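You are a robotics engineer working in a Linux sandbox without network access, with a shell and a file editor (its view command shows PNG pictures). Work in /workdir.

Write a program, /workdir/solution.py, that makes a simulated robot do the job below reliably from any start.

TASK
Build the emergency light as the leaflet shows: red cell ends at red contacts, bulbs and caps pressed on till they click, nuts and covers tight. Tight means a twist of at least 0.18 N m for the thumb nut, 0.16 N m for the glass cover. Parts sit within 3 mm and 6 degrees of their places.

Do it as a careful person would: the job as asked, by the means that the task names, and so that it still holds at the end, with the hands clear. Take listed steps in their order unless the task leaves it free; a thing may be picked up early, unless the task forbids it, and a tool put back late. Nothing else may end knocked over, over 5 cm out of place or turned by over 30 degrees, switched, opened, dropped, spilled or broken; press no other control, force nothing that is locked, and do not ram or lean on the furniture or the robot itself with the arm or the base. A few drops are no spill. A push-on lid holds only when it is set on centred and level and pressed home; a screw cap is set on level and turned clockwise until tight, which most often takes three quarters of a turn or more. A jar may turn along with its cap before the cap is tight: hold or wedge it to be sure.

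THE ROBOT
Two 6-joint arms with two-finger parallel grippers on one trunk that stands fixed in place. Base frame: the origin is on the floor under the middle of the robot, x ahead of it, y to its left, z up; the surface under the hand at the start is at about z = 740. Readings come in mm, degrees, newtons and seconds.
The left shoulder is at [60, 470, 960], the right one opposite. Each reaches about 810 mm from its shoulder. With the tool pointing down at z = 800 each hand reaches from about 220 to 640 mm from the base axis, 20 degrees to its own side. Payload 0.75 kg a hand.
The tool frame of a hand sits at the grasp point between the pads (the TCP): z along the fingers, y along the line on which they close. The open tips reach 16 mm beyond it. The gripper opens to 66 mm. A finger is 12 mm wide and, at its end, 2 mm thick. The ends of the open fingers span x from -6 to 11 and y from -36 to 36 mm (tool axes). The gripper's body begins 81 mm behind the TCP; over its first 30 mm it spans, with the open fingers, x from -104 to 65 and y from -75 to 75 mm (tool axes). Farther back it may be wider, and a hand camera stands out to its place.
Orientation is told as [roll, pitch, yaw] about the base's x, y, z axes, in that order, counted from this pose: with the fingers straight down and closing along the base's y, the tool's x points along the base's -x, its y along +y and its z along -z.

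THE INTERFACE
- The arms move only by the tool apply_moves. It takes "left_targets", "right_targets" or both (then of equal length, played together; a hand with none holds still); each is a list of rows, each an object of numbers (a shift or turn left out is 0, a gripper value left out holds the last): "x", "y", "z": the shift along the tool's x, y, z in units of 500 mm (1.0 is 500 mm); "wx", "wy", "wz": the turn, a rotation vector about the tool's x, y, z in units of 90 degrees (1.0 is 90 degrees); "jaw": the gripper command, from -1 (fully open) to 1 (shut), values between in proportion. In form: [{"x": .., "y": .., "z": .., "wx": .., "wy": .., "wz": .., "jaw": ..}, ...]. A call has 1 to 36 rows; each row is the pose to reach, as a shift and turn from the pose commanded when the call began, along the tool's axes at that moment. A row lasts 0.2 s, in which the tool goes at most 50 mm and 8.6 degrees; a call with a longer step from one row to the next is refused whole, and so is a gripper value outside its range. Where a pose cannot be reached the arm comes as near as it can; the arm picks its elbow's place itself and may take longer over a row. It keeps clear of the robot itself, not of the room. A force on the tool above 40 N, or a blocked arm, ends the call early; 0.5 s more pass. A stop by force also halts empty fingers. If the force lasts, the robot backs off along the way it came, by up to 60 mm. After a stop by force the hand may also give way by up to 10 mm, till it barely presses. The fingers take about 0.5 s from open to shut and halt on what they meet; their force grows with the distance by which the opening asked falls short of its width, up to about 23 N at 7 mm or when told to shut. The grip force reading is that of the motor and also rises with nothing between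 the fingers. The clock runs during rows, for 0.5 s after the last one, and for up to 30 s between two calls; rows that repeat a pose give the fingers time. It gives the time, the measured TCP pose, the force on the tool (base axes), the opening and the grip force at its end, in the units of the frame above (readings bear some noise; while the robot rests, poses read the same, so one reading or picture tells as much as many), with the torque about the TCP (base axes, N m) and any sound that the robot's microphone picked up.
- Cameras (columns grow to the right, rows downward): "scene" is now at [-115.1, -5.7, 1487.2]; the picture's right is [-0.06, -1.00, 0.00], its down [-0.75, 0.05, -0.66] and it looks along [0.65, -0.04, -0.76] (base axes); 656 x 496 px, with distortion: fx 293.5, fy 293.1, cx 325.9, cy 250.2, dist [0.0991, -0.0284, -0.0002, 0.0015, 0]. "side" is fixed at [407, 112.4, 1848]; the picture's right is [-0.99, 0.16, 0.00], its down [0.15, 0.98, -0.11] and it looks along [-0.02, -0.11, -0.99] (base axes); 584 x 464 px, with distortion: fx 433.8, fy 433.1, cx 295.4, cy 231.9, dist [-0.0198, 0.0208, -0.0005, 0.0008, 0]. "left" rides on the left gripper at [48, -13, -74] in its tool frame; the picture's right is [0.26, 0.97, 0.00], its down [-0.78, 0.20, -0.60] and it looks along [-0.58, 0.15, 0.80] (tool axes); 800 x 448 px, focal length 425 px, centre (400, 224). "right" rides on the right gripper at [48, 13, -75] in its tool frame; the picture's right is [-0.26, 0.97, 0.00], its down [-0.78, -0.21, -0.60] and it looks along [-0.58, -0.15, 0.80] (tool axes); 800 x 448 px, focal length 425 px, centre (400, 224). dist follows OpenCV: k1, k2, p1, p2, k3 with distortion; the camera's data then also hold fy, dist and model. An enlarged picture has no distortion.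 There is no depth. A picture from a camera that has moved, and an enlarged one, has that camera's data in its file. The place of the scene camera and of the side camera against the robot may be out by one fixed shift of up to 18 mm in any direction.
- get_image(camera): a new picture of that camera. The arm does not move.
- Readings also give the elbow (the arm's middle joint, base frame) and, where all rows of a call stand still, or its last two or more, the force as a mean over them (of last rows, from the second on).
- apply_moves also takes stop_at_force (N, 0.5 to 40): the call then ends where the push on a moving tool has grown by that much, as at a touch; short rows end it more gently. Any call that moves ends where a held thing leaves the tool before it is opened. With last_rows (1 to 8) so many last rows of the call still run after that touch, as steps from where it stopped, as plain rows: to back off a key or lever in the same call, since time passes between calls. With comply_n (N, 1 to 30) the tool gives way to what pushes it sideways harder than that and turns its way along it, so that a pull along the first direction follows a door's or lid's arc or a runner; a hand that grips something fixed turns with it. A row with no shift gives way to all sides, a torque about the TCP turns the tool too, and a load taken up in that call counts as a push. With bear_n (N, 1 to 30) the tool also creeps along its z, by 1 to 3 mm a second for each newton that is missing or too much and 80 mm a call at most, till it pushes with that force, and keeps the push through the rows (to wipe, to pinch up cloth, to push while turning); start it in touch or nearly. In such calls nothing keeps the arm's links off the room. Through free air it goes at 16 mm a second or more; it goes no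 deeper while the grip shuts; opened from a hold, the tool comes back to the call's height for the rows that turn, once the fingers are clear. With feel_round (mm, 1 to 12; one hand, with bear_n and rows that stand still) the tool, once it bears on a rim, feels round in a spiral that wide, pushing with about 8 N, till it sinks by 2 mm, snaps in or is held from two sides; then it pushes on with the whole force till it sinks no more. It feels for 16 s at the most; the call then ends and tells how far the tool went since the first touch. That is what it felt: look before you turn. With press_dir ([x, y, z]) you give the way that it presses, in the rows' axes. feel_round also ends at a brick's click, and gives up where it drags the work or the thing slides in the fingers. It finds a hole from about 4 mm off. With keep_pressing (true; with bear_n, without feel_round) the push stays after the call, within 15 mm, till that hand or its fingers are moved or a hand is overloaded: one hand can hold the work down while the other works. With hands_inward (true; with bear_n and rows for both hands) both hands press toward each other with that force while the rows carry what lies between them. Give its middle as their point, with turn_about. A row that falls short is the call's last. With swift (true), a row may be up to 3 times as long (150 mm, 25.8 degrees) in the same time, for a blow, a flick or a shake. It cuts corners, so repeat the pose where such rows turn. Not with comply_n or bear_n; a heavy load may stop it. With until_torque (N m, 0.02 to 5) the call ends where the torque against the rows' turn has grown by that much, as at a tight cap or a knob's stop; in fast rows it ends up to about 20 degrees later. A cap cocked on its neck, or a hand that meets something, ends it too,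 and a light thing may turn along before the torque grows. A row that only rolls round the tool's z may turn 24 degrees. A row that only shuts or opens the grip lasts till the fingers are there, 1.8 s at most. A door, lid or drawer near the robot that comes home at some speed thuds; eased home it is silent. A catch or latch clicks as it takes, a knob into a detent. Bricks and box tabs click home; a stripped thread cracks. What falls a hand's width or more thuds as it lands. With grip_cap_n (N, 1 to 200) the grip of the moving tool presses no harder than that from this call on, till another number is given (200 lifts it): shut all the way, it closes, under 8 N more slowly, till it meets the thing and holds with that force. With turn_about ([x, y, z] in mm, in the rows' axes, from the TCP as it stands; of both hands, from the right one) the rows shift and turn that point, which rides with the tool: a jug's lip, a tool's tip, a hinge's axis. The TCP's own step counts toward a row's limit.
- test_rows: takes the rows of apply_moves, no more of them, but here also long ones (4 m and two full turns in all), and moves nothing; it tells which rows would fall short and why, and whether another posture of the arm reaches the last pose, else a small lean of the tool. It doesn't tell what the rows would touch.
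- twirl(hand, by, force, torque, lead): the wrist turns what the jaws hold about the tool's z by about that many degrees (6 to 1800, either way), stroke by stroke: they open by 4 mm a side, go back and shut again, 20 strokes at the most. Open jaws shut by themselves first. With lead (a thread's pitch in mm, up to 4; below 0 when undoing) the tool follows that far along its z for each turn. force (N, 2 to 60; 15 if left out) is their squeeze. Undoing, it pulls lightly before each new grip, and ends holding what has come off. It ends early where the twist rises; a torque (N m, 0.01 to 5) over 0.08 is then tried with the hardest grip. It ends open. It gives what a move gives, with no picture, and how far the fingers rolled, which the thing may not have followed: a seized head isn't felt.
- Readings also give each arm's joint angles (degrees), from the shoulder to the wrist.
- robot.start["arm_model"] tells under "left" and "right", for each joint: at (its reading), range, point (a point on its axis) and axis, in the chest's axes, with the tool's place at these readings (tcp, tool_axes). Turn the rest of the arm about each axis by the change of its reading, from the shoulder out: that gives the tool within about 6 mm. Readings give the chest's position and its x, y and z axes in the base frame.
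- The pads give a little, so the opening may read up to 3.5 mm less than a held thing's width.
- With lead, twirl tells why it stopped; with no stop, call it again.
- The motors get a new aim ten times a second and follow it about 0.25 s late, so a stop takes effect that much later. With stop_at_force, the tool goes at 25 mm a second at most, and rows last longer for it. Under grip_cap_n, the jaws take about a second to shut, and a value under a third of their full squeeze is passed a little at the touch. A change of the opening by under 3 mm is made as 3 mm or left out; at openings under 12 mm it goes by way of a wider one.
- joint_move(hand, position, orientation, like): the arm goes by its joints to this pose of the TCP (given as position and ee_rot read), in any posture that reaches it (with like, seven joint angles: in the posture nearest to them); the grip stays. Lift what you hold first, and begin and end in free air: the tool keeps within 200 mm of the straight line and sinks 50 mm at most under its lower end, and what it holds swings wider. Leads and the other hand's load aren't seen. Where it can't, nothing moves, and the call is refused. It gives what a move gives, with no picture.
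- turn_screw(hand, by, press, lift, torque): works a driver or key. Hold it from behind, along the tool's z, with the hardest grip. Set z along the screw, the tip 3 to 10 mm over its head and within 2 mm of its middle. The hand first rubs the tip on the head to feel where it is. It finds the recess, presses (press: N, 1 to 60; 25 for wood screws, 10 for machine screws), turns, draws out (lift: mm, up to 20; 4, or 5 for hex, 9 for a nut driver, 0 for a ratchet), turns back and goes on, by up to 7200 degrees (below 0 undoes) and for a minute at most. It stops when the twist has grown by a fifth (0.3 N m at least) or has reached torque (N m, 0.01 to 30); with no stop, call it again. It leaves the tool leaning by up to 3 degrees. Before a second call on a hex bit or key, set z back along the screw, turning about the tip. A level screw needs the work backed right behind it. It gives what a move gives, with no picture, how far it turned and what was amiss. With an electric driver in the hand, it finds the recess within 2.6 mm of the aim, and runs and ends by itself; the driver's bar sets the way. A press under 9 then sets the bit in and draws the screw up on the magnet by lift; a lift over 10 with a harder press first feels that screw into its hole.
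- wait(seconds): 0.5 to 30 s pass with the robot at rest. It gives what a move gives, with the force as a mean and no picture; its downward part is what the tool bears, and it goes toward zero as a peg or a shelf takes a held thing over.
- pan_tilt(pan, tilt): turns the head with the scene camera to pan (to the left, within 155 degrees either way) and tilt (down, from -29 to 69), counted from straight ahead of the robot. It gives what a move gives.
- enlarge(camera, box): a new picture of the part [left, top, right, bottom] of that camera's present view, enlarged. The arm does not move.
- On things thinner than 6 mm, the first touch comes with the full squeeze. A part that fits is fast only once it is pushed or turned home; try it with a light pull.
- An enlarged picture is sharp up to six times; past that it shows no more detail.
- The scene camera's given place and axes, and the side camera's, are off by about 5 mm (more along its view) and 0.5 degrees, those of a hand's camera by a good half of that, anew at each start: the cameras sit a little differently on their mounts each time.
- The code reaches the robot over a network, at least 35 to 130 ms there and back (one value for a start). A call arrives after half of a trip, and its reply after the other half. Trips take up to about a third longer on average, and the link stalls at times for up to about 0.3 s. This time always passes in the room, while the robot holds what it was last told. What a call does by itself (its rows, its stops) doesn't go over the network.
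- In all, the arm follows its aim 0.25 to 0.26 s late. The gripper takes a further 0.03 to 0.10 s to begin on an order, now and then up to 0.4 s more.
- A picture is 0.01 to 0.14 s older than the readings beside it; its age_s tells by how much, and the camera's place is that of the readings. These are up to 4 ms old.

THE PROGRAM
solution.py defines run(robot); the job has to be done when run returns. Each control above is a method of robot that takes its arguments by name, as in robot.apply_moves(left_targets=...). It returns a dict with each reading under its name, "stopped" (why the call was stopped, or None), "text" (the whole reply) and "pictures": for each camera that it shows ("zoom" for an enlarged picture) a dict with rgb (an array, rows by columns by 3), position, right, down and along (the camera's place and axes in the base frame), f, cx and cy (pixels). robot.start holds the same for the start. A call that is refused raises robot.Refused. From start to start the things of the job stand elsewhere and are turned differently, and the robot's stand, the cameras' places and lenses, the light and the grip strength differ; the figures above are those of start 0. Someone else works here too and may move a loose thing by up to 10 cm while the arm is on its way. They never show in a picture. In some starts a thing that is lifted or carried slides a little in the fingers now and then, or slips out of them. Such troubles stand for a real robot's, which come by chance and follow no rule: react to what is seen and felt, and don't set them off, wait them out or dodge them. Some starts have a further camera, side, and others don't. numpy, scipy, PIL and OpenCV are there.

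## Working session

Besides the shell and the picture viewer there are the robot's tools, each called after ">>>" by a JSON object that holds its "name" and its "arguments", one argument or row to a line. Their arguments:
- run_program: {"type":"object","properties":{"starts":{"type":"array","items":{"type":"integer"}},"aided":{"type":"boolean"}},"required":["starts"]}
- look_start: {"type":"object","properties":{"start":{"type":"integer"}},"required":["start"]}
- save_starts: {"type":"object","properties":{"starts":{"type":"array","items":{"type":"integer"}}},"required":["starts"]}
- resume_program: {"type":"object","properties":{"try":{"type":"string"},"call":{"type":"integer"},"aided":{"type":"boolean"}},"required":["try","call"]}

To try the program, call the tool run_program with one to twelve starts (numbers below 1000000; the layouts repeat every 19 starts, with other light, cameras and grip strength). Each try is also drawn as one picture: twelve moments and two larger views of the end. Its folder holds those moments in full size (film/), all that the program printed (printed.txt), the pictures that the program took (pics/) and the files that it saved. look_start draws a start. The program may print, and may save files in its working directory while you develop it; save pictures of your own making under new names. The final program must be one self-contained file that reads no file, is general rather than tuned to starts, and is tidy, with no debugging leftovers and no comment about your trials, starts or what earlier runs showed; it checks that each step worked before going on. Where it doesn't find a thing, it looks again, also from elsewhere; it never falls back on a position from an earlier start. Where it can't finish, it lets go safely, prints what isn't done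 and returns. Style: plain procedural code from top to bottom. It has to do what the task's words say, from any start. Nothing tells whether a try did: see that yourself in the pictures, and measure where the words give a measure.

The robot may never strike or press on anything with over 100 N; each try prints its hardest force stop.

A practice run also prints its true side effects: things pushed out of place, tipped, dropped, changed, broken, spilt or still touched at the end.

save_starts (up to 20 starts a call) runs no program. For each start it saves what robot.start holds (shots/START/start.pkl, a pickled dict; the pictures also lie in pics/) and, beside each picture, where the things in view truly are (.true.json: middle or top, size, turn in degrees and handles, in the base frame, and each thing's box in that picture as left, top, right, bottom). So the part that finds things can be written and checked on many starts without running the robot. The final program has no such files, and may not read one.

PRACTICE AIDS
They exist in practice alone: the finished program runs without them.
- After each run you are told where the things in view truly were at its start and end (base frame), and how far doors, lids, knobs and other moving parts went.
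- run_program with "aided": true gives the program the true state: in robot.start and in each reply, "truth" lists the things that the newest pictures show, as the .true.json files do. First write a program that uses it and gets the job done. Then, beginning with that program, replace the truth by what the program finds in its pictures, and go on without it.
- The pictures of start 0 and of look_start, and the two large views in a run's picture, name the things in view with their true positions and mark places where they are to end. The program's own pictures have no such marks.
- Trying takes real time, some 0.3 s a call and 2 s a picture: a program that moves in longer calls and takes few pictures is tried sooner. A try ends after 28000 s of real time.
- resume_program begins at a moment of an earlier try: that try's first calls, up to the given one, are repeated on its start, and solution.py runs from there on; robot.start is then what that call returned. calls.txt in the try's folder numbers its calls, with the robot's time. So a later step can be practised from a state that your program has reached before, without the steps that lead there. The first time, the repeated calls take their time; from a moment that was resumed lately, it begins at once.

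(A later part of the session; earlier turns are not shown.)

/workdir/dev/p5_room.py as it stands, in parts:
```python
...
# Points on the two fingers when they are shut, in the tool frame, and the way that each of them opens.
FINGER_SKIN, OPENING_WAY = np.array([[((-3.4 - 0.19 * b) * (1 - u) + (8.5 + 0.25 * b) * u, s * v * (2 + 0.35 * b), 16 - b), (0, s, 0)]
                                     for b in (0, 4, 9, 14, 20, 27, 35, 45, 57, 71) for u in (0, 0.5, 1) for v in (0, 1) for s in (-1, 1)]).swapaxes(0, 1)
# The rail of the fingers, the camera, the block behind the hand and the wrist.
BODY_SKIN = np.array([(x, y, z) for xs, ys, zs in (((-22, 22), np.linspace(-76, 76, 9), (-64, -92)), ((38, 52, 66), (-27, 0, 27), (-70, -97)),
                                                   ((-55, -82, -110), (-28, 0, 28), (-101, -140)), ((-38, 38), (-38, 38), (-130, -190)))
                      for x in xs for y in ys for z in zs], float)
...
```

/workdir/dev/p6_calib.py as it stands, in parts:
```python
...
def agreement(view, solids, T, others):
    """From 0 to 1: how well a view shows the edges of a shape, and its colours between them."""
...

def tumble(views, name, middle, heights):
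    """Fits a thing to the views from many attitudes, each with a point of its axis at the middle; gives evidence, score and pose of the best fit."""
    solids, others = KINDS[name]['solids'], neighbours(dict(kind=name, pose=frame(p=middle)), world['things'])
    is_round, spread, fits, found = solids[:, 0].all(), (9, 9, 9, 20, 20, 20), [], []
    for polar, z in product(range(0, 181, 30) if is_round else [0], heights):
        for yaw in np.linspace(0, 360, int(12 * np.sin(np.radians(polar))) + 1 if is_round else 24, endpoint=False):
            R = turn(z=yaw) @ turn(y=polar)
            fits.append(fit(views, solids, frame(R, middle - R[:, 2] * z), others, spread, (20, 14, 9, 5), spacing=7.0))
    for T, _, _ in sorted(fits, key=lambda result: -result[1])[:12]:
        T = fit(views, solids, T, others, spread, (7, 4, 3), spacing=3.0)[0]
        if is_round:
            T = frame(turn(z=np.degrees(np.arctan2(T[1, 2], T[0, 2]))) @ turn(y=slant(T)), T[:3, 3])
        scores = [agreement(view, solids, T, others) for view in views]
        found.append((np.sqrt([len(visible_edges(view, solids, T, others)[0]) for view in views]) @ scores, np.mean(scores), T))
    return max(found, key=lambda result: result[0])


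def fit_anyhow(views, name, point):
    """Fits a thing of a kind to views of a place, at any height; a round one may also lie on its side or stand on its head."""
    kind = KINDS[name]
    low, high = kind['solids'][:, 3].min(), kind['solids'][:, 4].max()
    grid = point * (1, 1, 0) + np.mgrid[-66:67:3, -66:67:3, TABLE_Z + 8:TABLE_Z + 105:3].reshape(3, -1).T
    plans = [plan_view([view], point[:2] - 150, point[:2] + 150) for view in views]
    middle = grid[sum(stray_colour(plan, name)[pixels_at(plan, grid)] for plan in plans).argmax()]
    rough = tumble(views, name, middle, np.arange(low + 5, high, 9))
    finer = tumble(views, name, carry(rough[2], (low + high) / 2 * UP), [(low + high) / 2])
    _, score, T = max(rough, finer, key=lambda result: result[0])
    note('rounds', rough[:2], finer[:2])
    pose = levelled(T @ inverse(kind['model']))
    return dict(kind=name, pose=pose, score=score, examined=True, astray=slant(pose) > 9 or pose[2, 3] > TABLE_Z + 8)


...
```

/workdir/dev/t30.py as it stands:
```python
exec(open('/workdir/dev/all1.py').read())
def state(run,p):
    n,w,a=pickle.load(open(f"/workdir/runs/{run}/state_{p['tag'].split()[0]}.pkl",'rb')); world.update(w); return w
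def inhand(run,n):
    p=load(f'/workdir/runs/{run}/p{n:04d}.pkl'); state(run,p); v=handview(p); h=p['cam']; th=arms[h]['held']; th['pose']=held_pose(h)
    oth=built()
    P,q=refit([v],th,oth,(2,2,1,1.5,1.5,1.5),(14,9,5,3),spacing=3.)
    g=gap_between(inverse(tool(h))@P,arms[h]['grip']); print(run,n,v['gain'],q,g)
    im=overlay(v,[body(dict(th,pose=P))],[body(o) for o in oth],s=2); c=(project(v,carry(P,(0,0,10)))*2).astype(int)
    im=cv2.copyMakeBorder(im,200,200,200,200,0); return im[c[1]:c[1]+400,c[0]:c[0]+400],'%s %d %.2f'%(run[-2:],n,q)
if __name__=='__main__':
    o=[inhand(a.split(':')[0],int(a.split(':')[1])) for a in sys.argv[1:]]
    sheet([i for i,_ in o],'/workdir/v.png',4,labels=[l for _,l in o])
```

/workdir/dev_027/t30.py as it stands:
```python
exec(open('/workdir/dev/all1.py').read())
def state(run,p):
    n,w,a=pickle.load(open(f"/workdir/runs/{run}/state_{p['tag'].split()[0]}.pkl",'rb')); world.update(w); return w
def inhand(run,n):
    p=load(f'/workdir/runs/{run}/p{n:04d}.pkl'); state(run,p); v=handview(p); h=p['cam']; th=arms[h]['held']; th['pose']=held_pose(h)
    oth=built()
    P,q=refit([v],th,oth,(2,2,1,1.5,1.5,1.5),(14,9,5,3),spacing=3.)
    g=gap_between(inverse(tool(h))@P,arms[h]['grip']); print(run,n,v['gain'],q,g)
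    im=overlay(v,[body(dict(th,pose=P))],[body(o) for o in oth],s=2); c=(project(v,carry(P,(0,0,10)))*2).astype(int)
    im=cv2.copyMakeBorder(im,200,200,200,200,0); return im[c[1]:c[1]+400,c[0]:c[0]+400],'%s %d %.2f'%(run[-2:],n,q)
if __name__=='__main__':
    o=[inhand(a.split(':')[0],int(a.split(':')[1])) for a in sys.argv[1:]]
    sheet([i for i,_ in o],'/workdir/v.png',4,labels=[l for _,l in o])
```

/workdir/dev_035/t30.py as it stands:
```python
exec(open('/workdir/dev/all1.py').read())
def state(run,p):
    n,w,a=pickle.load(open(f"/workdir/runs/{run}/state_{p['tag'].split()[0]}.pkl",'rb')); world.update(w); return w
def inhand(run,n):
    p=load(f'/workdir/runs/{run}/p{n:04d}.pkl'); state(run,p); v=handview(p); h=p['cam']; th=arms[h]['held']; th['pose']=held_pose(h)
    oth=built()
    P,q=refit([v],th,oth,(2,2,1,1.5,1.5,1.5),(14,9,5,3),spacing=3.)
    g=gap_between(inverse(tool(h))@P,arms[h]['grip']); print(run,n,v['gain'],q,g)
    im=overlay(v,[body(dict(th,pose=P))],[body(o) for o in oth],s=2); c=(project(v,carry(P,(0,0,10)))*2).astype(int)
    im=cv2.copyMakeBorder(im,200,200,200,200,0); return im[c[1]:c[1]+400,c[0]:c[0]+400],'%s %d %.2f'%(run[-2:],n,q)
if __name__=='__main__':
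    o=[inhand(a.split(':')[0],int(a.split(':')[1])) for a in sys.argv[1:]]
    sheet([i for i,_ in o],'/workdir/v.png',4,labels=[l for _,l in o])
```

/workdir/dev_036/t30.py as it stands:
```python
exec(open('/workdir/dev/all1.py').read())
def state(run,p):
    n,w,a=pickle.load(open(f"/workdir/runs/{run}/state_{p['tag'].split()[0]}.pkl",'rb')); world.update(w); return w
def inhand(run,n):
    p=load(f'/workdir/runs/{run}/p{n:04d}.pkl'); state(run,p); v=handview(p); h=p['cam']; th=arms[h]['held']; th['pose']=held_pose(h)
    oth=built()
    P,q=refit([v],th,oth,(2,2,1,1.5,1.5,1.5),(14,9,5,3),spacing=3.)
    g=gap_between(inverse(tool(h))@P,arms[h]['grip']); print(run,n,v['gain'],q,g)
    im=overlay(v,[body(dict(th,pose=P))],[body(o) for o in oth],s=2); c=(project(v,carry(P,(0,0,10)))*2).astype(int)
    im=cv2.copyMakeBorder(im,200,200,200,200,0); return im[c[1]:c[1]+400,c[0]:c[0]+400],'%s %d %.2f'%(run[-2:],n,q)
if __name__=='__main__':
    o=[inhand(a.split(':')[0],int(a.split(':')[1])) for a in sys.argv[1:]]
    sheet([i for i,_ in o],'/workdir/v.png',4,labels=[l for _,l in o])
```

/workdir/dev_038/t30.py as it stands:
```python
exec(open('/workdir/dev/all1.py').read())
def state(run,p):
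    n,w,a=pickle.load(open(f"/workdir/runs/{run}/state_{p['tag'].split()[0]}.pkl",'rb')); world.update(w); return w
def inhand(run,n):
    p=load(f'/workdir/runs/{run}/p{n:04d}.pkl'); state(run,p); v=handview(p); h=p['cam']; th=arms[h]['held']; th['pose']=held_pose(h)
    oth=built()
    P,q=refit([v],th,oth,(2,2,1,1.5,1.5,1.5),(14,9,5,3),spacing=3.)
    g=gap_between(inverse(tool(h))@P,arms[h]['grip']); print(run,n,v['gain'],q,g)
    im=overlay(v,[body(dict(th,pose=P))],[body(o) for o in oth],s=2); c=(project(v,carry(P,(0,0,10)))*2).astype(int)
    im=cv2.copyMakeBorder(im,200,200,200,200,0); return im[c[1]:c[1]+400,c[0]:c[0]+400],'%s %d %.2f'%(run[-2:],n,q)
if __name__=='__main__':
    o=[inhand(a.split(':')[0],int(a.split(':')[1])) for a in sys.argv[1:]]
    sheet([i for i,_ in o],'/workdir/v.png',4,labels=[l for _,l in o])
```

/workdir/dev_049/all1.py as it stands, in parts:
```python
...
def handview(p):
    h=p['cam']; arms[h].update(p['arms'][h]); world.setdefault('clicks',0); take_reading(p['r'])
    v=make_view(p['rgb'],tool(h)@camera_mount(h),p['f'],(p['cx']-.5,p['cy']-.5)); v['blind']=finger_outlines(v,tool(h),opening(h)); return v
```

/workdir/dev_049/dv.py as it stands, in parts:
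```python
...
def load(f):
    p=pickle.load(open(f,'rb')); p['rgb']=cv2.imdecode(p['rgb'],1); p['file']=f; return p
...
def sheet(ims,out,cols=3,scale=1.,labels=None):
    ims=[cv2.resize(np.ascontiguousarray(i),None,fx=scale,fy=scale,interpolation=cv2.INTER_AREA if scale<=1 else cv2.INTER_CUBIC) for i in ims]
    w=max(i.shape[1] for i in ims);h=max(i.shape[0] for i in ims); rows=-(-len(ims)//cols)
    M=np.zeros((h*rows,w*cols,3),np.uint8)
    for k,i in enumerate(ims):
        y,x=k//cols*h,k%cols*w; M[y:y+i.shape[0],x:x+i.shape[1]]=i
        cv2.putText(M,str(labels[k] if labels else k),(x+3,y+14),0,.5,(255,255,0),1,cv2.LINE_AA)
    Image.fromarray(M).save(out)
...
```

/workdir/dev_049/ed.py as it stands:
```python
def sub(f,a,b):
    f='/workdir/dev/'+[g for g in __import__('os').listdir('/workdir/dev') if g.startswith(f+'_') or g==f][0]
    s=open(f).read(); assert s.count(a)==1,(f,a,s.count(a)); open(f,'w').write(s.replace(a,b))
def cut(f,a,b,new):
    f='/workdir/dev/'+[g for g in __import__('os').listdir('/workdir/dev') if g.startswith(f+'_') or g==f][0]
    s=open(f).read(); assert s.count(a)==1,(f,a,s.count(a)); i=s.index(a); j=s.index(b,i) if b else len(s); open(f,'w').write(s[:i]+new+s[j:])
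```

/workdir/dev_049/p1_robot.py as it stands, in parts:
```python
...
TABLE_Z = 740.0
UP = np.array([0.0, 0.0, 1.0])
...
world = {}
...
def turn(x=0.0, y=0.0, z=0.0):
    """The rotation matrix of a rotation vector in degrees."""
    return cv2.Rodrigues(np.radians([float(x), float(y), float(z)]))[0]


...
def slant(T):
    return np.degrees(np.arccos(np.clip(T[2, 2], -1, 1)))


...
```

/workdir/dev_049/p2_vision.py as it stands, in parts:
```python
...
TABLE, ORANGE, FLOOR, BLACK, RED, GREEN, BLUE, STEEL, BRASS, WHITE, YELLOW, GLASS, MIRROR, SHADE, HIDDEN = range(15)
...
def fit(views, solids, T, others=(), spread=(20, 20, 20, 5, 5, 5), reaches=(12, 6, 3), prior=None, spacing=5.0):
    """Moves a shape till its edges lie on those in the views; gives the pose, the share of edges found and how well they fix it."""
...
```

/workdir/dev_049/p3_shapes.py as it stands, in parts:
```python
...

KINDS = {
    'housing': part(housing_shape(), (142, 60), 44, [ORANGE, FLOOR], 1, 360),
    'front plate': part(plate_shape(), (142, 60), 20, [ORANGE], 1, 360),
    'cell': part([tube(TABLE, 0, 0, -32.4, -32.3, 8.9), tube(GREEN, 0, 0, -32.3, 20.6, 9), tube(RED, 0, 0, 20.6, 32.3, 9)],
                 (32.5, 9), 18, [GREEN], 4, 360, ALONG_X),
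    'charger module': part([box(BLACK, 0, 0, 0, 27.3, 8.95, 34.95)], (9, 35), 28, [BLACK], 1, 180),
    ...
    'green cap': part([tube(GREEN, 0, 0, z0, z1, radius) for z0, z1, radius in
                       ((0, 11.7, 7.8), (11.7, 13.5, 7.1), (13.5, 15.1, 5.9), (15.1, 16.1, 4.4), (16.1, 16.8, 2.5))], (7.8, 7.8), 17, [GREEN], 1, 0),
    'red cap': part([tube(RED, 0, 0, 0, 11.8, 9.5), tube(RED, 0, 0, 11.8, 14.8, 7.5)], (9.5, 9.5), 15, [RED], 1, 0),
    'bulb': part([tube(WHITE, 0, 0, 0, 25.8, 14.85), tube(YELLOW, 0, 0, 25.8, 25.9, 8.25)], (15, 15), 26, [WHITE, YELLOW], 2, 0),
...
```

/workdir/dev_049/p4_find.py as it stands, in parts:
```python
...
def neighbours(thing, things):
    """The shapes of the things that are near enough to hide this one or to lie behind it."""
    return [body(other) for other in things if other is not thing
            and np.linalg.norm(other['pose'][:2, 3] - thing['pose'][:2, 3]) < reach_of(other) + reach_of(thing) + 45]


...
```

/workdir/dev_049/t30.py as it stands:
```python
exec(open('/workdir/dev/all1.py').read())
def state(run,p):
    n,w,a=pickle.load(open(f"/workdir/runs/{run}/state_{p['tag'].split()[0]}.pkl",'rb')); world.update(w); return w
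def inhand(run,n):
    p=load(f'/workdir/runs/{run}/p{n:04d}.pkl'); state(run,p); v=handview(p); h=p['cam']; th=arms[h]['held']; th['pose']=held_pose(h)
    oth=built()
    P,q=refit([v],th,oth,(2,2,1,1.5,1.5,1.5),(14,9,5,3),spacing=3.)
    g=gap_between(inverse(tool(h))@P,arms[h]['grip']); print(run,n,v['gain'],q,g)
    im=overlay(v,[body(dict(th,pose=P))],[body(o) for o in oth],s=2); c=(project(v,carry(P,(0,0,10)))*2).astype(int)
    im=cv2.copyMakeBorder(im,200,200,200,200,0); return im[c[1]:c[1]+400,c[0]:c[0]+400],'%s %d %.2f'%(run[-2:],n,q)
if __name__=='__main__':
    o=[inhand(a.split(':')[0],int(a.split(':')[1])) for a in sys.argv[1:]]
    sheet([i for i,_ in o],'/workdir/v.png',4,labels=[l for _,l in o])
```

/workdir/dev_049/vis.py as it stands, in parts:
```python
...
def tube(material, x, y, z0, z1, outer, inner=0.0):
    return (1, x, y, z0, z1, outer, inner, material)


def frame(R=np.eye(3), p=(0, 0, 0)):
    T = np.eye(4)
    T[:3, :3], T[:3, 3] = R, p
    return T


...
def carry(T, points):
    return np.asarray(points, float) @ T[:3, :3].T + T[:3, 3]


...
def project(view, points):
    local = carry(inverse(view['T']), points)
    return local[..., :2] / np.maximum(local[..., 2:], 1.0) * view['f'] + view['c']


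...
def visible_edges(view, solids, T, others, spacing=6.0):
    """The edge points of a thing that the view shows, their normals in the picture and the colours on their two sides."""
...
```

```bash
cd /workdir; export OMP_NUM_THREADS=1; cat > dev/t87.py <<'EOF'
exec(open("/workdir/dev/t30.py").read().rsplit("\nif __name__",1)[0])
run='050_start81'; ims=[];L=[]
for a,b,pt in ((644,651,(373,-158,748)),(692,699,(462,-268,748))):
  for f in sorted(glob.glob(f'/workdir/runs/{run}/p*.pkl')):
    n=int(f[-8:-4])
    if a<=n<=b:
        p=load(f); state(run,p); v=handview(p); s=5
        c=project(v,np.array(pt,float)).astype(int)
        im=cv2.copyMakeBorder(p['rgb'],60,60,60,60,0)[c[1]+20:c[1]+100,c[0]+20:c[0]+100]
        ims.append(cv2.resize(im,None,fx=s,fy=s,interpolation=cv2.INTER_CUBIC)); L.append(str(n))
sheet(ims,'/workdir/v.png',4,labels=L)
EOF
python dev/t87.py
```

```text
(no output)
```

View /workdir/v.png

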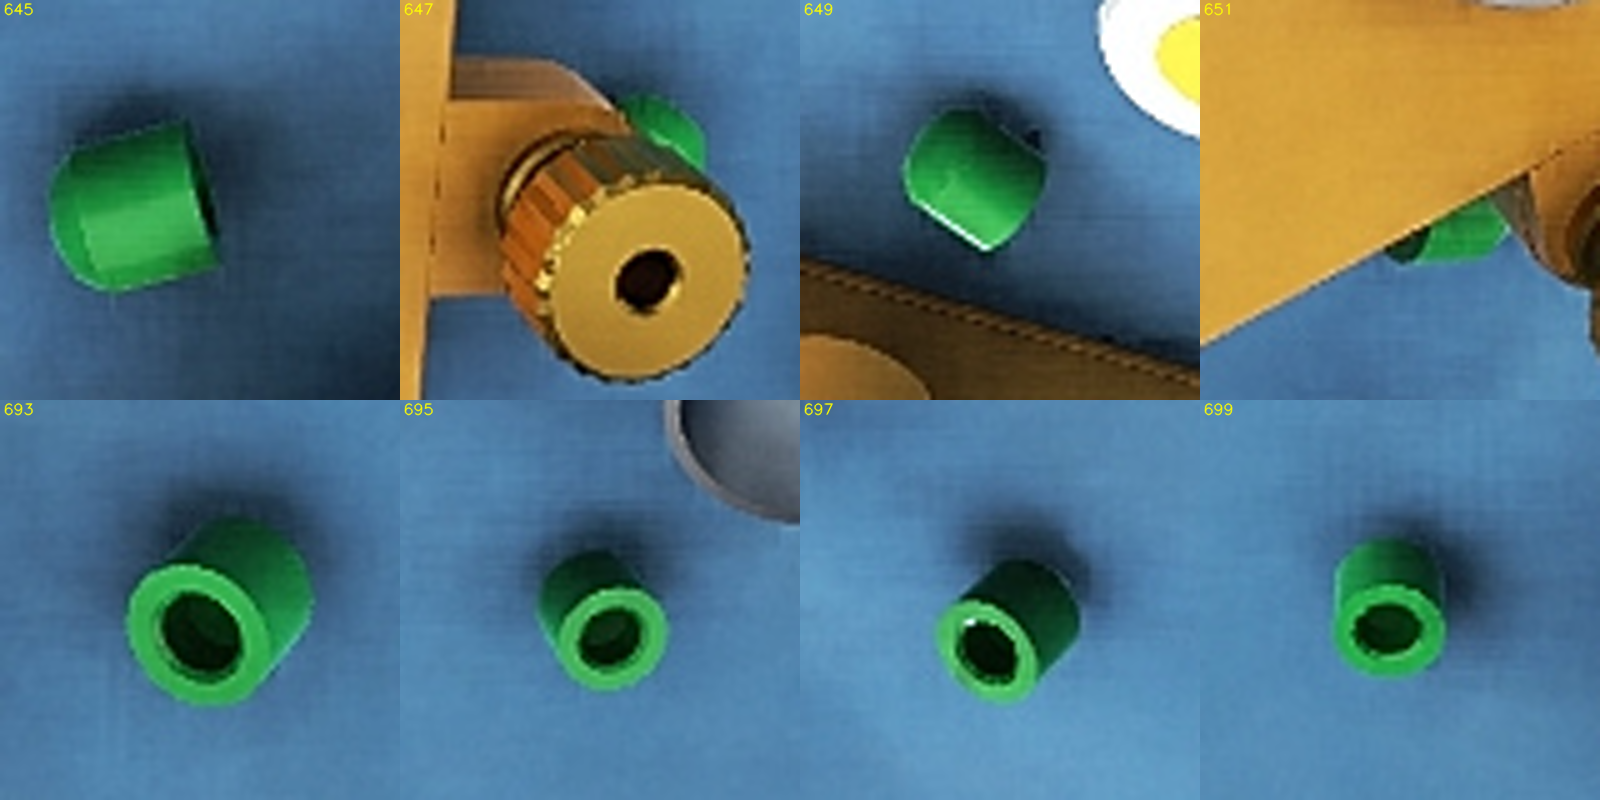

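```bash
cd /workdir; export OMP_NUM_THREADS=1; n=$(grep -n "TROUBLE the cell does not" runs/050_start67/notes.txt | head -1 | cut -d: -f1); sed -n "$((n-48)),$((n+22))p" runs/050_start67/notes.txt | grep -v " work \| route " | cut -c1-170; grep -h "STOP" runs/050_*/notes.txt | cut -c1-150; grep -h "examined" runs/*/notes.txt | awk '{print $4,$5}' | sort | uniq -c
```

```text
108 t204 ===== cell left  5.07 16.00 [479.4 391.9] [483.3 39.9] [50.6 58.3 51.7 -15.4 60.0 58.7]
111 t211 hover cell 0.97 [-7.3 -2.4 0.5 -0.0 0.0 0.5]
116 t216 closed 16.70 18 [1.2 1.0 0.2 0.1 -0.0 0.2] 26.30
118 t218 in hand 0.97 [1.2 0.5 -2.3 0.0 0.4 0.1] 16.70 4 0.00 0
126 t227 in 0 [-1.0 0.5 17.4 -0.1 0.4 0.4] [0.0 -0.4 0.2 -0.1 -0.2 0.0] [1.6 -1.7 6.8]
130 t231 seen cell 0.96 [0.5 -0.0 -0.6 -0.0 0.0 0.0]
130 t231 ===== cell left  9.58 16.00 [489.9 264.4] [484.7 6.8] [53.7 64.1 40.1 -15.3 66.2 -119.6]
134 t243 hover cell 0.97 [-6.7 -0.6 0.6 0.0 -0.0 0.4]
137 t247 closed 16.90 18 [-0.1 0.0 0.1 0.1 -0.0 -0.0] 25.70
139 t248 in hand 0.97 [0.7 0.3 -4.3 0.1 -1.4 -0.2] 16.70 4 0.00 0
143 t257 in hand 0.95 [-0.1 0.1 -0.1 0.0 -0.4 -0.1] 16.50 4 0.69 0
147 t261 in 0 [0.2 0.6 18.4 0.2 -0.1 -0.1] [1.0 0.6 4.2 0.3 -0.2 -0.6] [-19.0 24.8 13.0]
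153 t268 in 1 [-0.0 1.5 15.6 -0.1 0.1 -0.2] [1.8 0.2 4.5 0.1 -0.0 -0.3] [-19.4 27.1 8.9]
158 t274 in 2 [-1.3 -0.3 18.4 -0.2 -0.0 -0.1] [1.3 -1.2 7.1 -0.3 -0.2 0.2] [-19.6 26.1 12.0]
159 t283 felt [1.4 0.3 4.2 0.2 0.1 -0.3]
165 t290 in 3 [0.8 -1.1 19.4 -0.2 -0.1 -0.0] [1.9 -0.8 6.7 0.0 0.0 0.1] [-11.9 12.6 16.0]
169 t295 in 4 [0.2 1.4 17.6 0.5 0.2 0.3] [1.3 0.2 4.2 -0.1 -0.3 -0.1] [5.9 -8.7 13.4]
175 t302 in 5 [-1.9 -0.7 16.3 0.3 0.3 0.0] [1.1 -0.1 5.5 -0.0 -0.2 0.0] [-11.4 14.4 12.2]
176 t312 felt [1.1 0.8 3.3 0.9 0.1 -1.3]
182 t319 in 6 [-0.4 4.3 12.6 0.6 0.4 0.1] [1.9 -1.7 7.7 0.1 -0.1 -0.2] [-22.7 29.1 11.6]
188 t326 in 7 [-1.1 1.3 19.2 -0.0 -0.1 -0.2] [0.6 0.5 4.0 0.1 -0.4 -0.2] [-16.6 21.5 9.7]
193 t332 STOP [54.2 63.7 40.7 -17.4 65.1 -118.2] [54.2 64.6 41.1 -17.4 64.0 -117.9] [7.6 -11.4 1.7]
195 t334 in 8 [0.0 -1.3 18.3 -0.0 0.3 -0.2] [2.2 -1.6 8.2 -0.1 -0.2 0.2] [3.0 -4.6 9.5]
196 t337 felt [2.1 -1.5 8.4 0.1 -0.3 0.1]
202 t344 in 9 [1.0 1.1 19.6 -0.2 -0.3 0.2] [1.3 -0.1 4.5 -0.1 -0.3 0.1] [-19.8 23.7 11.2]
208 t351 in 10 [-0.2 -2.4 21.6 -0.2 -0.3 0.2] [1.7 -1.1 5.9 -0.4 -0.4 0.2] [-1.4 0.9 14.1]
214 t358 in 11 [1.6 -0.9 17.6 0.2 0.2 -0.2] [1.6 -0.9 6.2 -0.1 0.0 -0.2] [-2.3 1.3 15.5]
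215 t363 felt [1.8 1.2 4.6 0.6 -1.8 -0.4]
217 t366 TROUBLE the cell does not go into its place
222 t376 in hand 0.95 [-2.0 0.0 1.5 -0.1 -9.4 0.3] 16.50 36 0.53 6
224 t379 down [1.2 -2.5 3.9 -0.1 0.0 -0.1]
234 t388 survey ((froate [297.0 17.0] 0.83) (mainal [437.0 478.0] 0.97) (glaver [690.0 -235.0] 0.96) (glaver [573.0 -135.0] 0.95) (bululb [418.0 -254.0] 0.94) (bululb [50
234 t388 ===== cell left  12.17 16.00 [492.8 260.1] [485.2 5.8] [53.8 64.6 39.3 -15.6 66.6 -119.0]
236 t423 hover cell 0.97 [-6.8 -0.5 1.0 0.0 -0.0 0.5]
240 t428 closed 16.70 18 [-0.7 -1.0 0.8 -0.1 0.3 0.0] 26.30
242 t429 in hand 0.97 [0.0 0.6 -0.6 -0.0 -0.5 0.2] 16.70 4 0.00 0
251 t442 in 0 [1.1 -0.1 19.8 -0.3 -0.3 0.0] [-0.0 -0.1 0.4 -0.1 -0.2 -0.0] [-8.7 11.8 5.6]
255 t446 seen cell 0.96 [-0.5 0.0 -1.9 -0.0 0.0 -0.1]
255 t446 CHECKPOINT surge
255 t446 ===== surge module left  1.96 0.00 [377.9 202.9] [448.1 172.0] [38.8 41.4 82.7 -1.3 55.1 -48.1]
259 t456 hover surge module 0.93 [-3.8 0.1 2.1 0.0 -0.0 4.3]
262 t460 closed 26.80 28 [-0.3 0.3 -0.3 0.2 0.2 0.3] 26.50
264 t461 in hand 0.97 [-0.0 0.2 0.4 -0.1 -2.1 -0.1] 26.80 4 0.00 0
193 t332 STOP [54.2 63.7 40.7 -17.4 65.1 -118.2] [54.2 64.6 41.1 -17.4 64.0 -117.9] [7.6 -11.4 1.7]
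529 t942 STOP [45.1 30.4 108.1 -1.5 32.0 12.8] [44.7 32.3 108.2 -1.4 29.5 15.5] [-1.0 -1.3 4.4]
      1 bulb [349.7
      1 cell [386.2
      1 cell [389.1
      8 cell [392.0
      1 cell [392.9
      1 cell [431.5
      2 cell [454.5
      1 cell [455.5
      1 cell [457.4
      1 cell [467.0
      1 cell [470.6
      1 cell [471.6
      1 cell [472.5
      1 cell [473.5
      1 cell [481.1
      1 cell [490.0
      5 cell [490.9
      1 cell [493.6
      1 cell [494.5
      3 cell [497.5
      2 cell [499.4
      1 cell [503.2
      7 cell [508.9
      7 cell [541.5
      1 cell [548.2
      2 cell [573.3
      4 cell [574.3
      9 glass cover
      3 green cap
      1 surge module
     27 thumb nut
```

```bash
cd /workdir; cp -r dev dev_050; cp /tmp/s0.txt /tmp/s_old.txt; cat dev/t80.py | cut -c1-220; cat dev/ed.py; cat dev/all1.py | cut -c1-200; head -3 /tmp/s_old.txt | cut -c1-300; grep -h "examined bulb" runs/*/notes.txt; grep -l "examined bulb" runs/*/notes.txt
```

```text
exec(open('/workdir/dev/all1.py').read())
def note(*a): pass
MEMO={}
_pick,_place,_choose=pick_stance,place_stance,choose
def pick_stance(hand,thing,grip):
    k=(hand,thing['kind'],thing['pose'].tobytes(),grip['pose'].tobytes())
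    if k not in MEMO: MEMO[k]=_pick(hand,thing,grip)
    return MEMO[k]
def place_stance(hand,thing,grip,goals):
    k=(hand,thing['kind'],np.array(goals).tobytes(),grip['pose'].tobytes(),0)
    if k not in MEMO: MEMO[k]=_place(hand,thing,grip,goals)
    return MEMO[k]
def choose(name):
    MEMO.clear(); return _choose(name)
def fits(th,keep):
    foot=carry(th['pose'],foot_of(th))
    if foot[:,0].min()<185 or foot[:,0].max()>800: return False
    R=world['room']; px=pixels_at(R['plan'],foot)
    if (R['low'][px]>0).any() or (cv2.dilate(R['tall'].astype(np.uint8),np.ones((9,9)))[px]).any(): return False
    return min([distance_to(*body(o),foot+z*UP) for o in keep if o is not th for z in (6,14)])>8
def step(name,rng,log):
    for _ in range(16):
        if not free_seats(name): return True
        plan=choose(name); tag=''
        if plan['cost']==np.inf: plan=plan_room(name); tag='ROOM '
        if plan['cost']==np.inf: return False
        th=plan['thing']; log.append(f"{tag}{th['kind'][-5:]}:{'S' if 'shift' in plan else 'R' if 'relay' in plan else ''}{plan['cost']:.0f}")
        if 'shift' in plan:
            s=plan['shift']; P=plan['goal']; e=rng.normal(0,4,3)*(1,1,0)-s/np.linalg.norm(s)*rng.uniform(0,12); yaw=rng.normal(0,7)
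            for k in (1,.5,0):
                move_work(level(*(P[:3,3]+e*k),heading(P)+yaw*k))
                if all(distance_to(*body(things_of('housing')[0]),carry(o['pose'],foot_of(o))+10*UP)>0 for o in world['things'] if 'seat' not in o): break
        elif name!='front plate' and th['kind']==name and not th.get('relayed') and not world.get('moved') and rng.random()<.07:
            T0=th['pose']
            for k in range(30):
                a=rng.uniform(0,6.283); r=rng.uniform(50,100); th['pose']=level(T0[0,3]+r*np.cos(a),T0[1,3]+r*np.sin(a),740,heading(T0)+rng.uniform(-30,30))
                if fits(th,world['things']): world['moved']=True; log.append('moved'); break
            else: th['pose']=T0
        elif 'relay' in plan: th.update(pose=plan['goal'],relayed=True)
        else: th.update(seat=inverse(seat_pose(np.eye(4)))@plan['goal'],pose=plan['goal'])
    return False
def sim(d,seed,until=None):
    rng=np.random.default_rng(seed); log=[]
    n,w,A=pickle.load(open(f'{d}/state_cell.pkl','rb')); world.clear(); world.update(w); world.update(failed=[],slides=[],misses=[])
    for h in HANDS: arms[h].update(A[h])
    map_room(world['room']['plan'])
    if sum(k['count'] for k in KINDS.values())!=len(world['things']): return None,['incomplete']
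    for name in ORDER:
        if name=='thumb nut': keep=world['things']; w=pickle.load(open(f'{d}/state_thumb.pkl','rb'))[1]; world['things']=w['things']; map_room(w['room']['plan']); world['things']=keep; R=world['room']; R['bare']=(R['low'
        if not step(name,rng,log): return name,log
    return None,log
if __name__=='__main__':
    ds=[d for d in sorted(glob.glob('/workdir/runs/049_*')+glob.glob('/workdir/runs/03[78]_*')) if os.path.exists(d+'/state_thumb.pkl') and os.path.exists(d+'/state_cell.pkl')]
    for seed in range(int(sys.argv[1]),int(sys.argv[2]),2):
        d=ds[seed%len(ds)]; t=time.time(); bad,log=sim(d,seed)
        print(seed,d[-11:],'FAIL '+bad if bad else 'ok','%.0fs'%(time.time()-t),' '.join(log),flush=True)
def sub(f,a,b):
    f='/workdir/dev/'+[g for g in __import__('os').listdir('/workdir/dev') if g.startswith(f+'_') or g==f][0]
    s=open(f).read(); assert s.count(a)==1,(f,a,s.count(a)); open(f,'w').write(s.replace(a,b))
def cut(f,a,b,new):
    f='/workdir/dev/'+[g for g in __import__('os').listdir('/workdir/dev') if g.startswith(f+'_') or g==f][0]
    s=open(f).read(); assert s.count(a)==1,(f,a,s.count(a)); i=s.index(a); j=s.index(b,i) if b else len(s); open(f,'w').write(s[:i]+new+s[j:])
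import pickle,glob,json,os,time,sys
for _f in sorted(glob.glob('/workdir/dev/p[0-9]_*.py')): exec(compile(open(_f).read(),_f,'exec'))
exec(open("/workdir/dev/dv.py").read())
def note(*a): print(*a)
np.set_printoptions(precision=2,suppress=True,linewidth=200)
TR5={'left':np.r_[-0.22,0.07,-0.45,0.64,-0.25,-2.78,-3,-.2,-1.6,-2.4,1.9,1.2,0,0,0],'right':np.r_[0.67,0.27,0.14,-2.48,1.98,2.51,7.2,2.6,-1.8,-4.9,-1.6,-2.0,0,0,0]}
def truths(s):
    th={}
    for f in glob.glob(f'/workdir/shots/{s%19}/pics/*.true.json'):
        for t in json.load(open(f))['things']: th[(t['name'],)+tuple(t['centre'])]=t
    return list(th.values())
def oldview(p,trim):
    h=p['cam']; world['reading']=p['r']; arms[h].update(trim=trim[h],mount=inverse(read_pose(h))@camera_pose(p))
    return make_view(p['rgb'],tool(h)@camera_mount(h),p['f'],(p['cx']-.5,p['cy']-.5))
_ov=oldview
def oldview(p,trim):
    v=_ov(p,trim); v['blind']=finger_outlines(v,tool(p['cam']),opening(p['cam'])); return v
def sceneviews(P): return [make_view(p['rgb'],camera_pose(p),p['f'],(p['cx']-.5,p['cy']-.5)) for p in P if p['cam']=='scene']
def handview(p):
    h=p['cam']; arms[h].update(p['arms'][h]); world.setdefault('clicks',0); take_reading(p['r'])
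    v=make_view(p['rgb'],tool(h)@camera_mount(h),p['f'],(p['cx']-.5,p['cy']-.5)); v['blind']=finger_outlines(v,tool(h),opening(h)); return v
100 038_start38 ok 18s using:S3 cell:2 cell:2 cell:2 cell:4 odule:5 minal:4 odule:3 plate:2 plate:S2 b nut:1 b nut:1 n cap:R7 n cap:2 d cap:R7 d cap:2 bulb:3 bulb:R4 bulb:1 ector:1 ector:R4 ector:1 cover:R5 cover:0 cover:R5 cover:0
102 038_start51 ok 19s using:S1 cell:2 cell:2 cell:2 cell:3 odule:5 minal:4 odule:2 plate:1 b nut:1 b nut:R6 b nut:1 plate:S1 n cap:7 d cap:6 bulb:3 bulb:R5 bulb:1 ector:1 moved ector:1 ector:R4 ector:0 cover:R7 cover:3 cover:R7 cover:0
104 049_start58 ok 53s using:S1 cell:2 cell:3 cell:4 cell:R11 cell:4 odule:R7 odule:2 minal:R8 moved minal:R8 minal:2 odule:4 plate:3 b nut:1 b nut:R6 b nut:1 n cap:5 d cap:4 bulb:2 bulb:6 ector:0 ector:5 cover:1 cover:R4 cover:0
815 t1562 examined bulb [349.7 -241.7 760.0] 0.74 [350.4 -241.1 767.9] 177.47
runs/046_start49/notes.txt
```

```bash
cd /workdir; export OMP_NUM_THREADS=1; sed -i "s/^run='050_start81'.*/run='046_start49'; ims=[];L=[]/; s/^for a,b,pt in .*/for a,b,pt in ((807,815,(350,-241,755)),):/" dev/t87.py; python dev/t87.py; sed -n 1,45p dev/p3*.py | cut -c1-170 | grep -n "def \|BLACK\|SHADE" ; grep -n "SHADE\|GREEN" dev/p2*.py | cut -c1-200; grep -n "^def visible_edges" -A32 dev/p2*.py | cut -c1-190
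```

```text
11:def housing_shape():
18:            solids.append(box(RED if (s > 0) == (i % 2 == 0) else BLACK, x, 36.27 * s, FLOOR_Z, FLOOR_Z + 14.4, 7.56, 2.65))
19:            solids += [box(BLACK, x + side, 22 * s, FLOOR_Z, FLOOR_Z + 8.7, 1.25, 2.7) for side in (-10.9, 10.9)]
21:            solids += [box(BLACK, x + (a + 0.87) * s, y, FLOOR_Z, FLOOR_Z + 4.05, 0.87, b + 1.73),
22:                       box(BLACK, x, y + (b + 0.87) * s, FLOOR_Z, FLOOR_Z + 4.05, a + 1.73, 0.87)]
26:def plate_shape():
37:def part(solids, half, height, keys, count, fold, model=np.eye(4), rough=None):
6:TABLE, ORANGE, FLOOR, BLACK, RED, GREEN, BLUE, STEEL, BRASS, WHITE, YELLOW, GLASS, MIRROR, SHADE, HIDDEN = range(15)
135:def visible_edges(view, solids, T, others, spacing=6.0):
136-    """The edge points of a thing that the view shows, their normals in the picture and the colours on their two sides."""
137-    eye = carry(inverse(T), view['T'][:3, 3])
138-    points, tangents, recipe = outline(solids, eye, spacing * np.linalg.norm(eye) / view['f'])
139-    pixels = project(view, carry(T, points))
140-    keep = ((pixels > 0) & (pixels < view['tint'].shape[1::-1])).all(1)
141-    points, tangents, pixels, recipe = points[keep], tangents[keep], pixels[keep], recipe[keep]
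142-    along = project(view, carry(T, points + 0.1 * tangents)) - pixels
143-    normals = along[:, ::-1] * (1, -1) / (np.linalg.norm(along, axis=1)[:, None] + 1e-9)
144-    probes = np.concatenate([pixels + d * normals for d in (-0.15, 0.15, -2.0, 2.0)])
145-    depth, material, side, _ = (a.reshape(4, -1) for a in cast(view, [(solids, T)] + list(others), probes))
146-    own = carry(inverse(view['T']), carry(T, points))[:, 2]
147-    slack = 1.0 + 3.5 * solids[recipe, 0] * np.abs(tangents[:, 2])
148-    keep = (np.abs(depth[:2] - own).min(0) < slack) & (depth[:2].min(0) > own - slack) & (material != HIDDEN).all(0)
149-    keep &= (material[0] != material[1]) & (material[:2] == material[2:]).all(0)
150-    keep &= np.linalg.norm(along, axis=1) > 0.03 * view['f'] / own
151-    return points[keep], normals[keep], view['tints'][material[2], side[2]][keep], view['tints'][material[3], side[3]][keep], recipe[keep]
152-
153-
154-def sample(image, pixels):
155-    return cv2.remap(image, pixels.astype(np.float32), None, cv2.INTER_LINEAR, borderMode=cv2.BORDER_REPLICATE)
156-
157-
158-def edge_strength(before, after, tint_a, tint_b):
159-    """From 0 to 1: how much the colours on two sides of a place look like the edge between two tints.
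160-
161-    Shadows and glints upset brightness, so a clear change of hue counts by itself too.
162-    """
163-    best = 0
164-    for weight in np.float32([(1, 1, 1), (0.12, 1, 1)]):
165-        wanted, step = (tint_b - tint_a) * weight, (after - before) * weight
166-        size = np.maximum(np.linalg.norm(wanted, axis=-1), 0.25)
167-        rise = np.maximum((step * wanted).sum(-1), 0) / sizeTraceback (most recent call last):
  File "/workdir/dev/t87.py", line 7, in <module>
    p=load(f); state(run,p); v=handview(p); s=5
               ~~~~~^^^^^^^
  File "<string>", line 3, in state
IndexError: list index out of range
```

View /workdir/v.png

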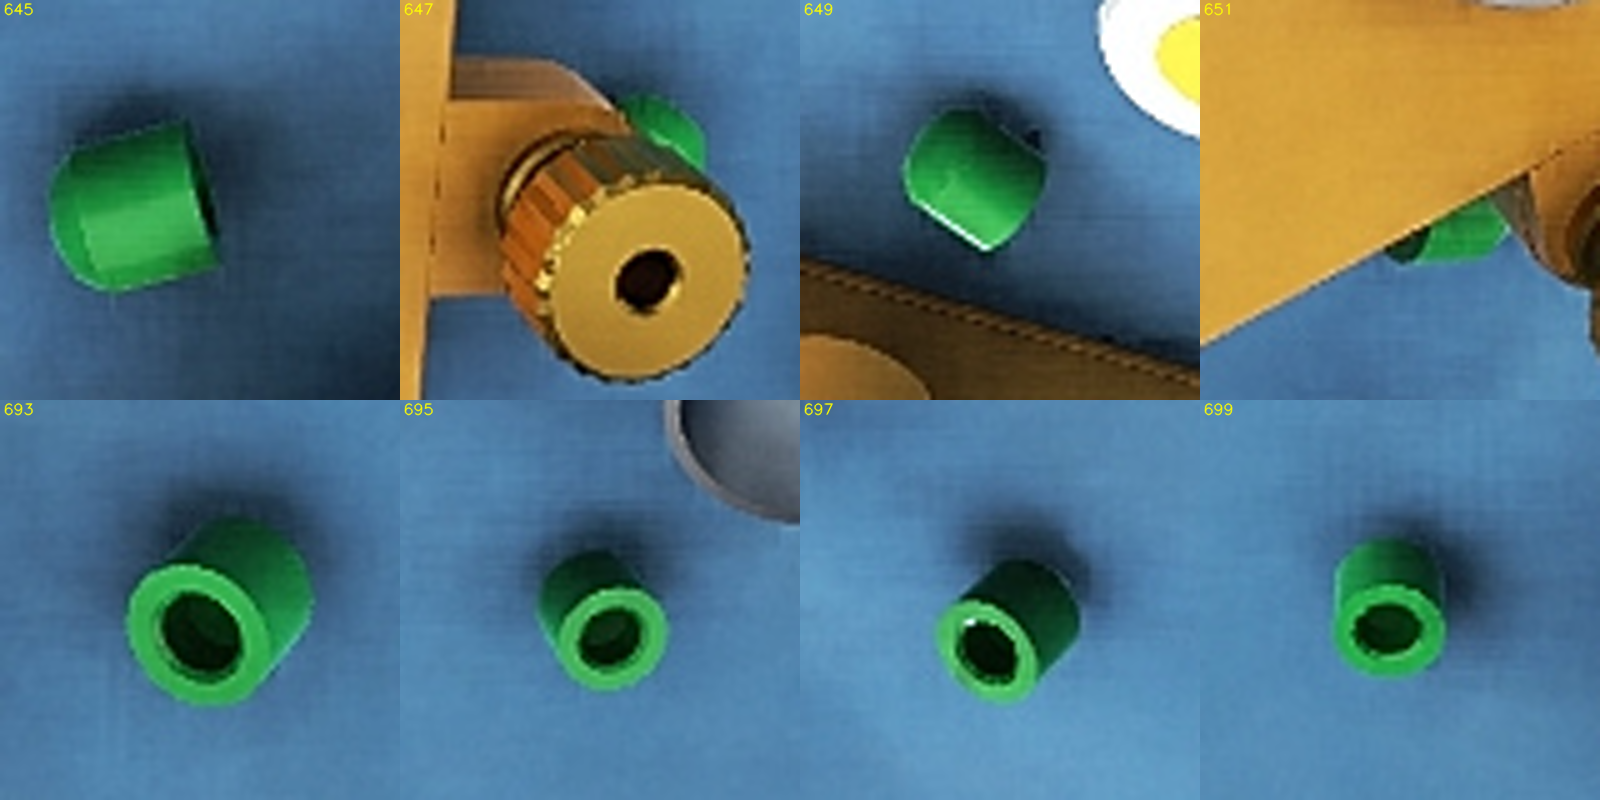

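```bash
cd /workdir; export OMP_NUM_THREADS=1; python - <<'EOF'
exec(open('/workdir/dev/ed.py').read())
sub('p5',"""[((-3.4 - 0.19 * b) * (1 - u) + (8.5 + 0.25 * b) * u, s * v * (2 + 0.35 * b), 16 - b), (0, s, 0)]
                                     for b in (0, 4, 9, 14, 20, 27, 35, 45, 57, 71) for u""",
"""[((-3.2 - 0.36 * b) * (1 - u) + (8.5 + 0.27 * b) * u, s * v * min(2 + 0.43 * b, 10 + 0.27 * b), 16 - b), (0, s, 0)]
                                     for b in (0, 4, 9, 14, 20, 27, 35, 43, 51, 60, 69) for u""")
sub('p5',"((-55, -82, -110), (-28, 0, 28), (-101, -140))","((-55, -82, -106, -124), (-28, 0, 28), (-99, -140))")
sub('p3',"""(16.1, 16.8, 2.5))], (7.8, 7.8), 17, [GREEN], 1, 0),""","""(16.1, 16.8, 2.5))] + CAP_HOLE, (7.8, 7.8), 17, [GREEN], 1, 0),""")
sub('p3',"""tube(RED, 0, 0, 11.8, 14.8, 7.5)], (9.5""","""tube(RED, 0, 0, 11.8, 14.8, 7.5)] + CAP_HOLE, (9.5""")
sub('p3',"KINDS = {","CAP_HOLE = [tube(BLACK, 0, 0, -0.1, 0, 4.6)]\nKINDS = {")
cut('p6',"def tumble(","def fit_anyhow",'''def at_rest(kind, T):
    """The nearest pose in which a round thing stands on the table, lies on it or stands on its head."""
    half, polar = kind['height'] / 2, 90 * round(slant(T) / 90)
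    R, (x, y, _) = turn(z=np.degrees(np.arctan2(T[1, 2], T[0, 2]))) @ turn(y=polar), carry(T, half * UP)
    return frame(R, (x, y, TABLE_Z + (kind['half'][0] if polar == 90 else half)) - half * R[:, 2])


def tumble(views, name, middle, heights):
    """Fits a thing to the views from many attitudes, each with a point of its axis at the middle; gives evidence, score and pose of the best fit."""
    kind, others = KINDS[name], neighbours(dict(kind=name, pose=frame(p=middle)), world['things'])
    solids, is_round, spread, fits, found = kind['solids'], kind['solids'][:, 0].all(), (9, 9, 9, 20, 20, 20), [], []
    for polar, z in product(range(0, 181, 30) if is_round else [0], heights):
        for yaw in np.linspace(0, 360, int(12 * np.sin(np.radians(polar))) + 1 if is_round else 24, endpoint=False):
            R = turn(z=yaw) @ turn(y=polar)
            fits.append(fit(views, solids, frame(R, middle - R[:, 2] * z), others, spread, (20, 14, 9, 5), spacing=7.0))
    for T, _, _ in sorted(fits, key=lambda result: -result[1])[:12]:
        T = fit(views, solids, T, others, spread, (7, 4, 3), spacing=3.0)[0]
        poses = [(1, T)]
        if not kind['fold'] and abs(carry(T, kind['height'] / 2 * UP)[2] - carry(at_rest(kind, T), kind['height'] / 2 * UP)[2]) < 7:
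            poses.append((1.15, fit(views, solids, at_rest(kind, T), others, (9, 9, 2, 0.4, 0.4, 20), (7, 4, 3), spacing=3.0)[0]))
        for likelihood, T in poses:
            if is_round:
                T = frame(turn(z=np.degrees(np.arctan2(T[1, 2], T[0, 2]))) @ turn(y=slant(T)), T[:3, 3])
            scores = [agreement(view, solids, T, others) for view in views]
            found.append((likelihood * np.sqrt([len(visible_edges(view, solids, T, others)[0]) for view in views]) @ scores, np.mean(scores), T))
    return max(found, key=lambda result: result[0])


''')
EOF
(python dev/t76.py 0 '0[45]*' > /tmp/e0.txt 2>&1 &) ; (python dev/t76.py 1 '0[45]*' > /tmp/e1.txt 2>&1 &); sleep 420; cat /tmp/e0.txt /tmp/e1.txt | sort | cut -c1-150; pgrep -f t76
```

```text
040 45 284 b nut was 0.32 91.94 | 10.4 0.38 > 10.3 0.38 90 [387. 387. 752.] 
041 55 864 cover was 0.69 0.00 | 29.1 0.74 > 28.9 0.73 0 [377.  17. 787.] False
043_start49 1006 IndexError('list index out of range')
043_start49 1049 IndexError('list index out of range')
043_start49 1091 IndexError('list index out of range')
043_start49 1112 IndexError('list index out of range')
043_start49 1155 IndexError('list index out of range')
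043_start49 1197 IndexError('list index out of range')
043_start49 1209 IndexError('list index out of range')
043_start49 1226 IndexError('list index out of range')
043_start49 1269 IndexError('list index out of range')
043_start49 468 IndexError('list index out of range')
043_start49 545 IndexError('list index out of range')
043_start49 557 IndexError('list index out of range')
043_start49 574 IndexError('list index out of range')
043_start49 617 IndexError('list index out of range')
043_start49 659 IndexError('list index out of range')
043_start49 671 IndexError('list index out of range')
043_start49 688 IndexError('list index out of range')
043_start49 765 IndexError('list index out of range')
043_start49 777 IndexError('list index out of range')
043_start49 794 IndexError('list index out of range')
043_start49 837 IndexError('list index out of range')
043_start49 879 IndexError('list index out of range')
043_start49 900 IndexError('list index out of range')
043_start49 977 IndexError('list index out of range')
043_start49 989 IndexError('list index out of range')
046_start49 468 IndexError('list index out of range')
046_start49 815 IndexError('list index out of range')
046_start49 966 IndexError('list index out of range')
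047 50 101 cell was 0.17 57.19 | 1.8 0.06 > 2.0 0.06 29 [508. 249. 814.] 
047 50 194 cell was 0.16 9.21 | 19.3 0.63 > 19.4 0.63 0 [465. 212. 759.] 
047 50 202 cell was 0.13 36.59 | 2.2 0.07 > 2.1 0.07 30 [528. 256. 823.] 
047 50 295 cell was 0.16 0.00 | 18.3 0.59 > 18.2 0.59 9 [465. 213. 759.] 
047 50 303 cell was 0.13 60.06 | 2.1 0.07 > 2.1 0.07 31 [526. 257. 827.] 
047 50 396 cell was 0.16 0.00 | 17.5 0.57 > 17.4 0.56 9 [465. 213. 760.] 
047 50 404 cell was 0.12 38.87 | 2.1 0.06 > 2.1 0.06 27 [525. 256. 826.] 
047 50 497 cell was 0.16 0.00 | 19.4 0.63 > 19.3 0.63 0 [465. 212. 759.] 
047 50 505 cell was 0.18 15.45 | 2.3 0.07 > 2.1 0.07 31 [526. 257. 826.] 
047 50 598 cell was 0.16 0.00 | 18.7 0.60 > 18.6 0.60 9 [465. 213. 760.] 
047 50 606 cell was 0.35 0.00 | 1.1 0.03 > 1.8 0.05 28 [508. 248. 813.] 
047 50 654 cell was 0.17 14.92 | 11.7 0.36 > 11.6 0.36 0 [465. 212. 759.] 
047 50 93 cell was 0.16 9.41 | 18.2 0.59 > 18.2 0.59 9 [465. 213. 759.] 
047 52 184 cell was 0.19 13.38 | 17.8 0.57 > 17.7 0.57 14 [492. 160. 759.] 
047 52 278 cell was 0.19 13.46 | 17.0 0.55 > 16.8 0.54 14 [492. 160. 759.] 
047 52 372 cell was 0.22 12.45 | 19.6 0.64 > 19.7 0.64 13 [492. 160. 759.] 
047 52 464 cell was 0.20 13.47 | 17.8 0.57 > 17.7 0.57 14 [493. 160. 759.] 
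047 52 558 cell was 0.20 13.48 | 18.0 0.58 > 17.8 0.57 14 [492. 159. 759.] 
047 52 652 cell was 0.36 13.11 | 17.9 0.58 > 17.8 0.57 13 [492. 160. 759.] 
047 52 92 cell was 0.22 11.15 | 19.5 0.64 > 19.5 0.64 13 [492. 160. 759.] 
047 53 100 cell was 0.21 9.55 | 19.0 0.59 > 19.2 0.59 11 [492. 225. 759.] 
047 53 108 cell was 0.24 0.00 | 8.1 0.42 > 8.1 0.41 0 [561. 343. 739.] 
047 53 201 cell was 0.21 10.84 | 18.1 0.56 > 18.0 0.56 10 [492. 225. 759.] 
047 53 209 cell was 0.22 11.96 | 8.6 0.42 > 8.5 0.47 0 [562. 343. 738.] 
047 53 302 cell was 0.12 10.69 | 19.0 0.59 > 19.0 0.59 10 [492. 225. 759.] 
047 53 310 cell was 0.20 0.00 | 7.1 0.37 > 7.1 0.37 0 [562. 343. 737.] 
047 53 403 cell was 0.25 10.29 | 19.3 0.60 > 19.1 0.59 10 [492. 225. 759.] 
047 53 411 cell was 0.18 0.00 | 9.0 0.52 > 7.5 0.39 0 [561. 345. 738.] 
047 53 504 cell was 0.22 10.16 | 19.1 0.60 > 19.3 0.60 11 [492. 225. 759.] 
047 53 512 cell was 0.18 0.00 | 8.3 0.41 > 8.2 0.40 0 [561. 343. 738.] 
13964
13966
```

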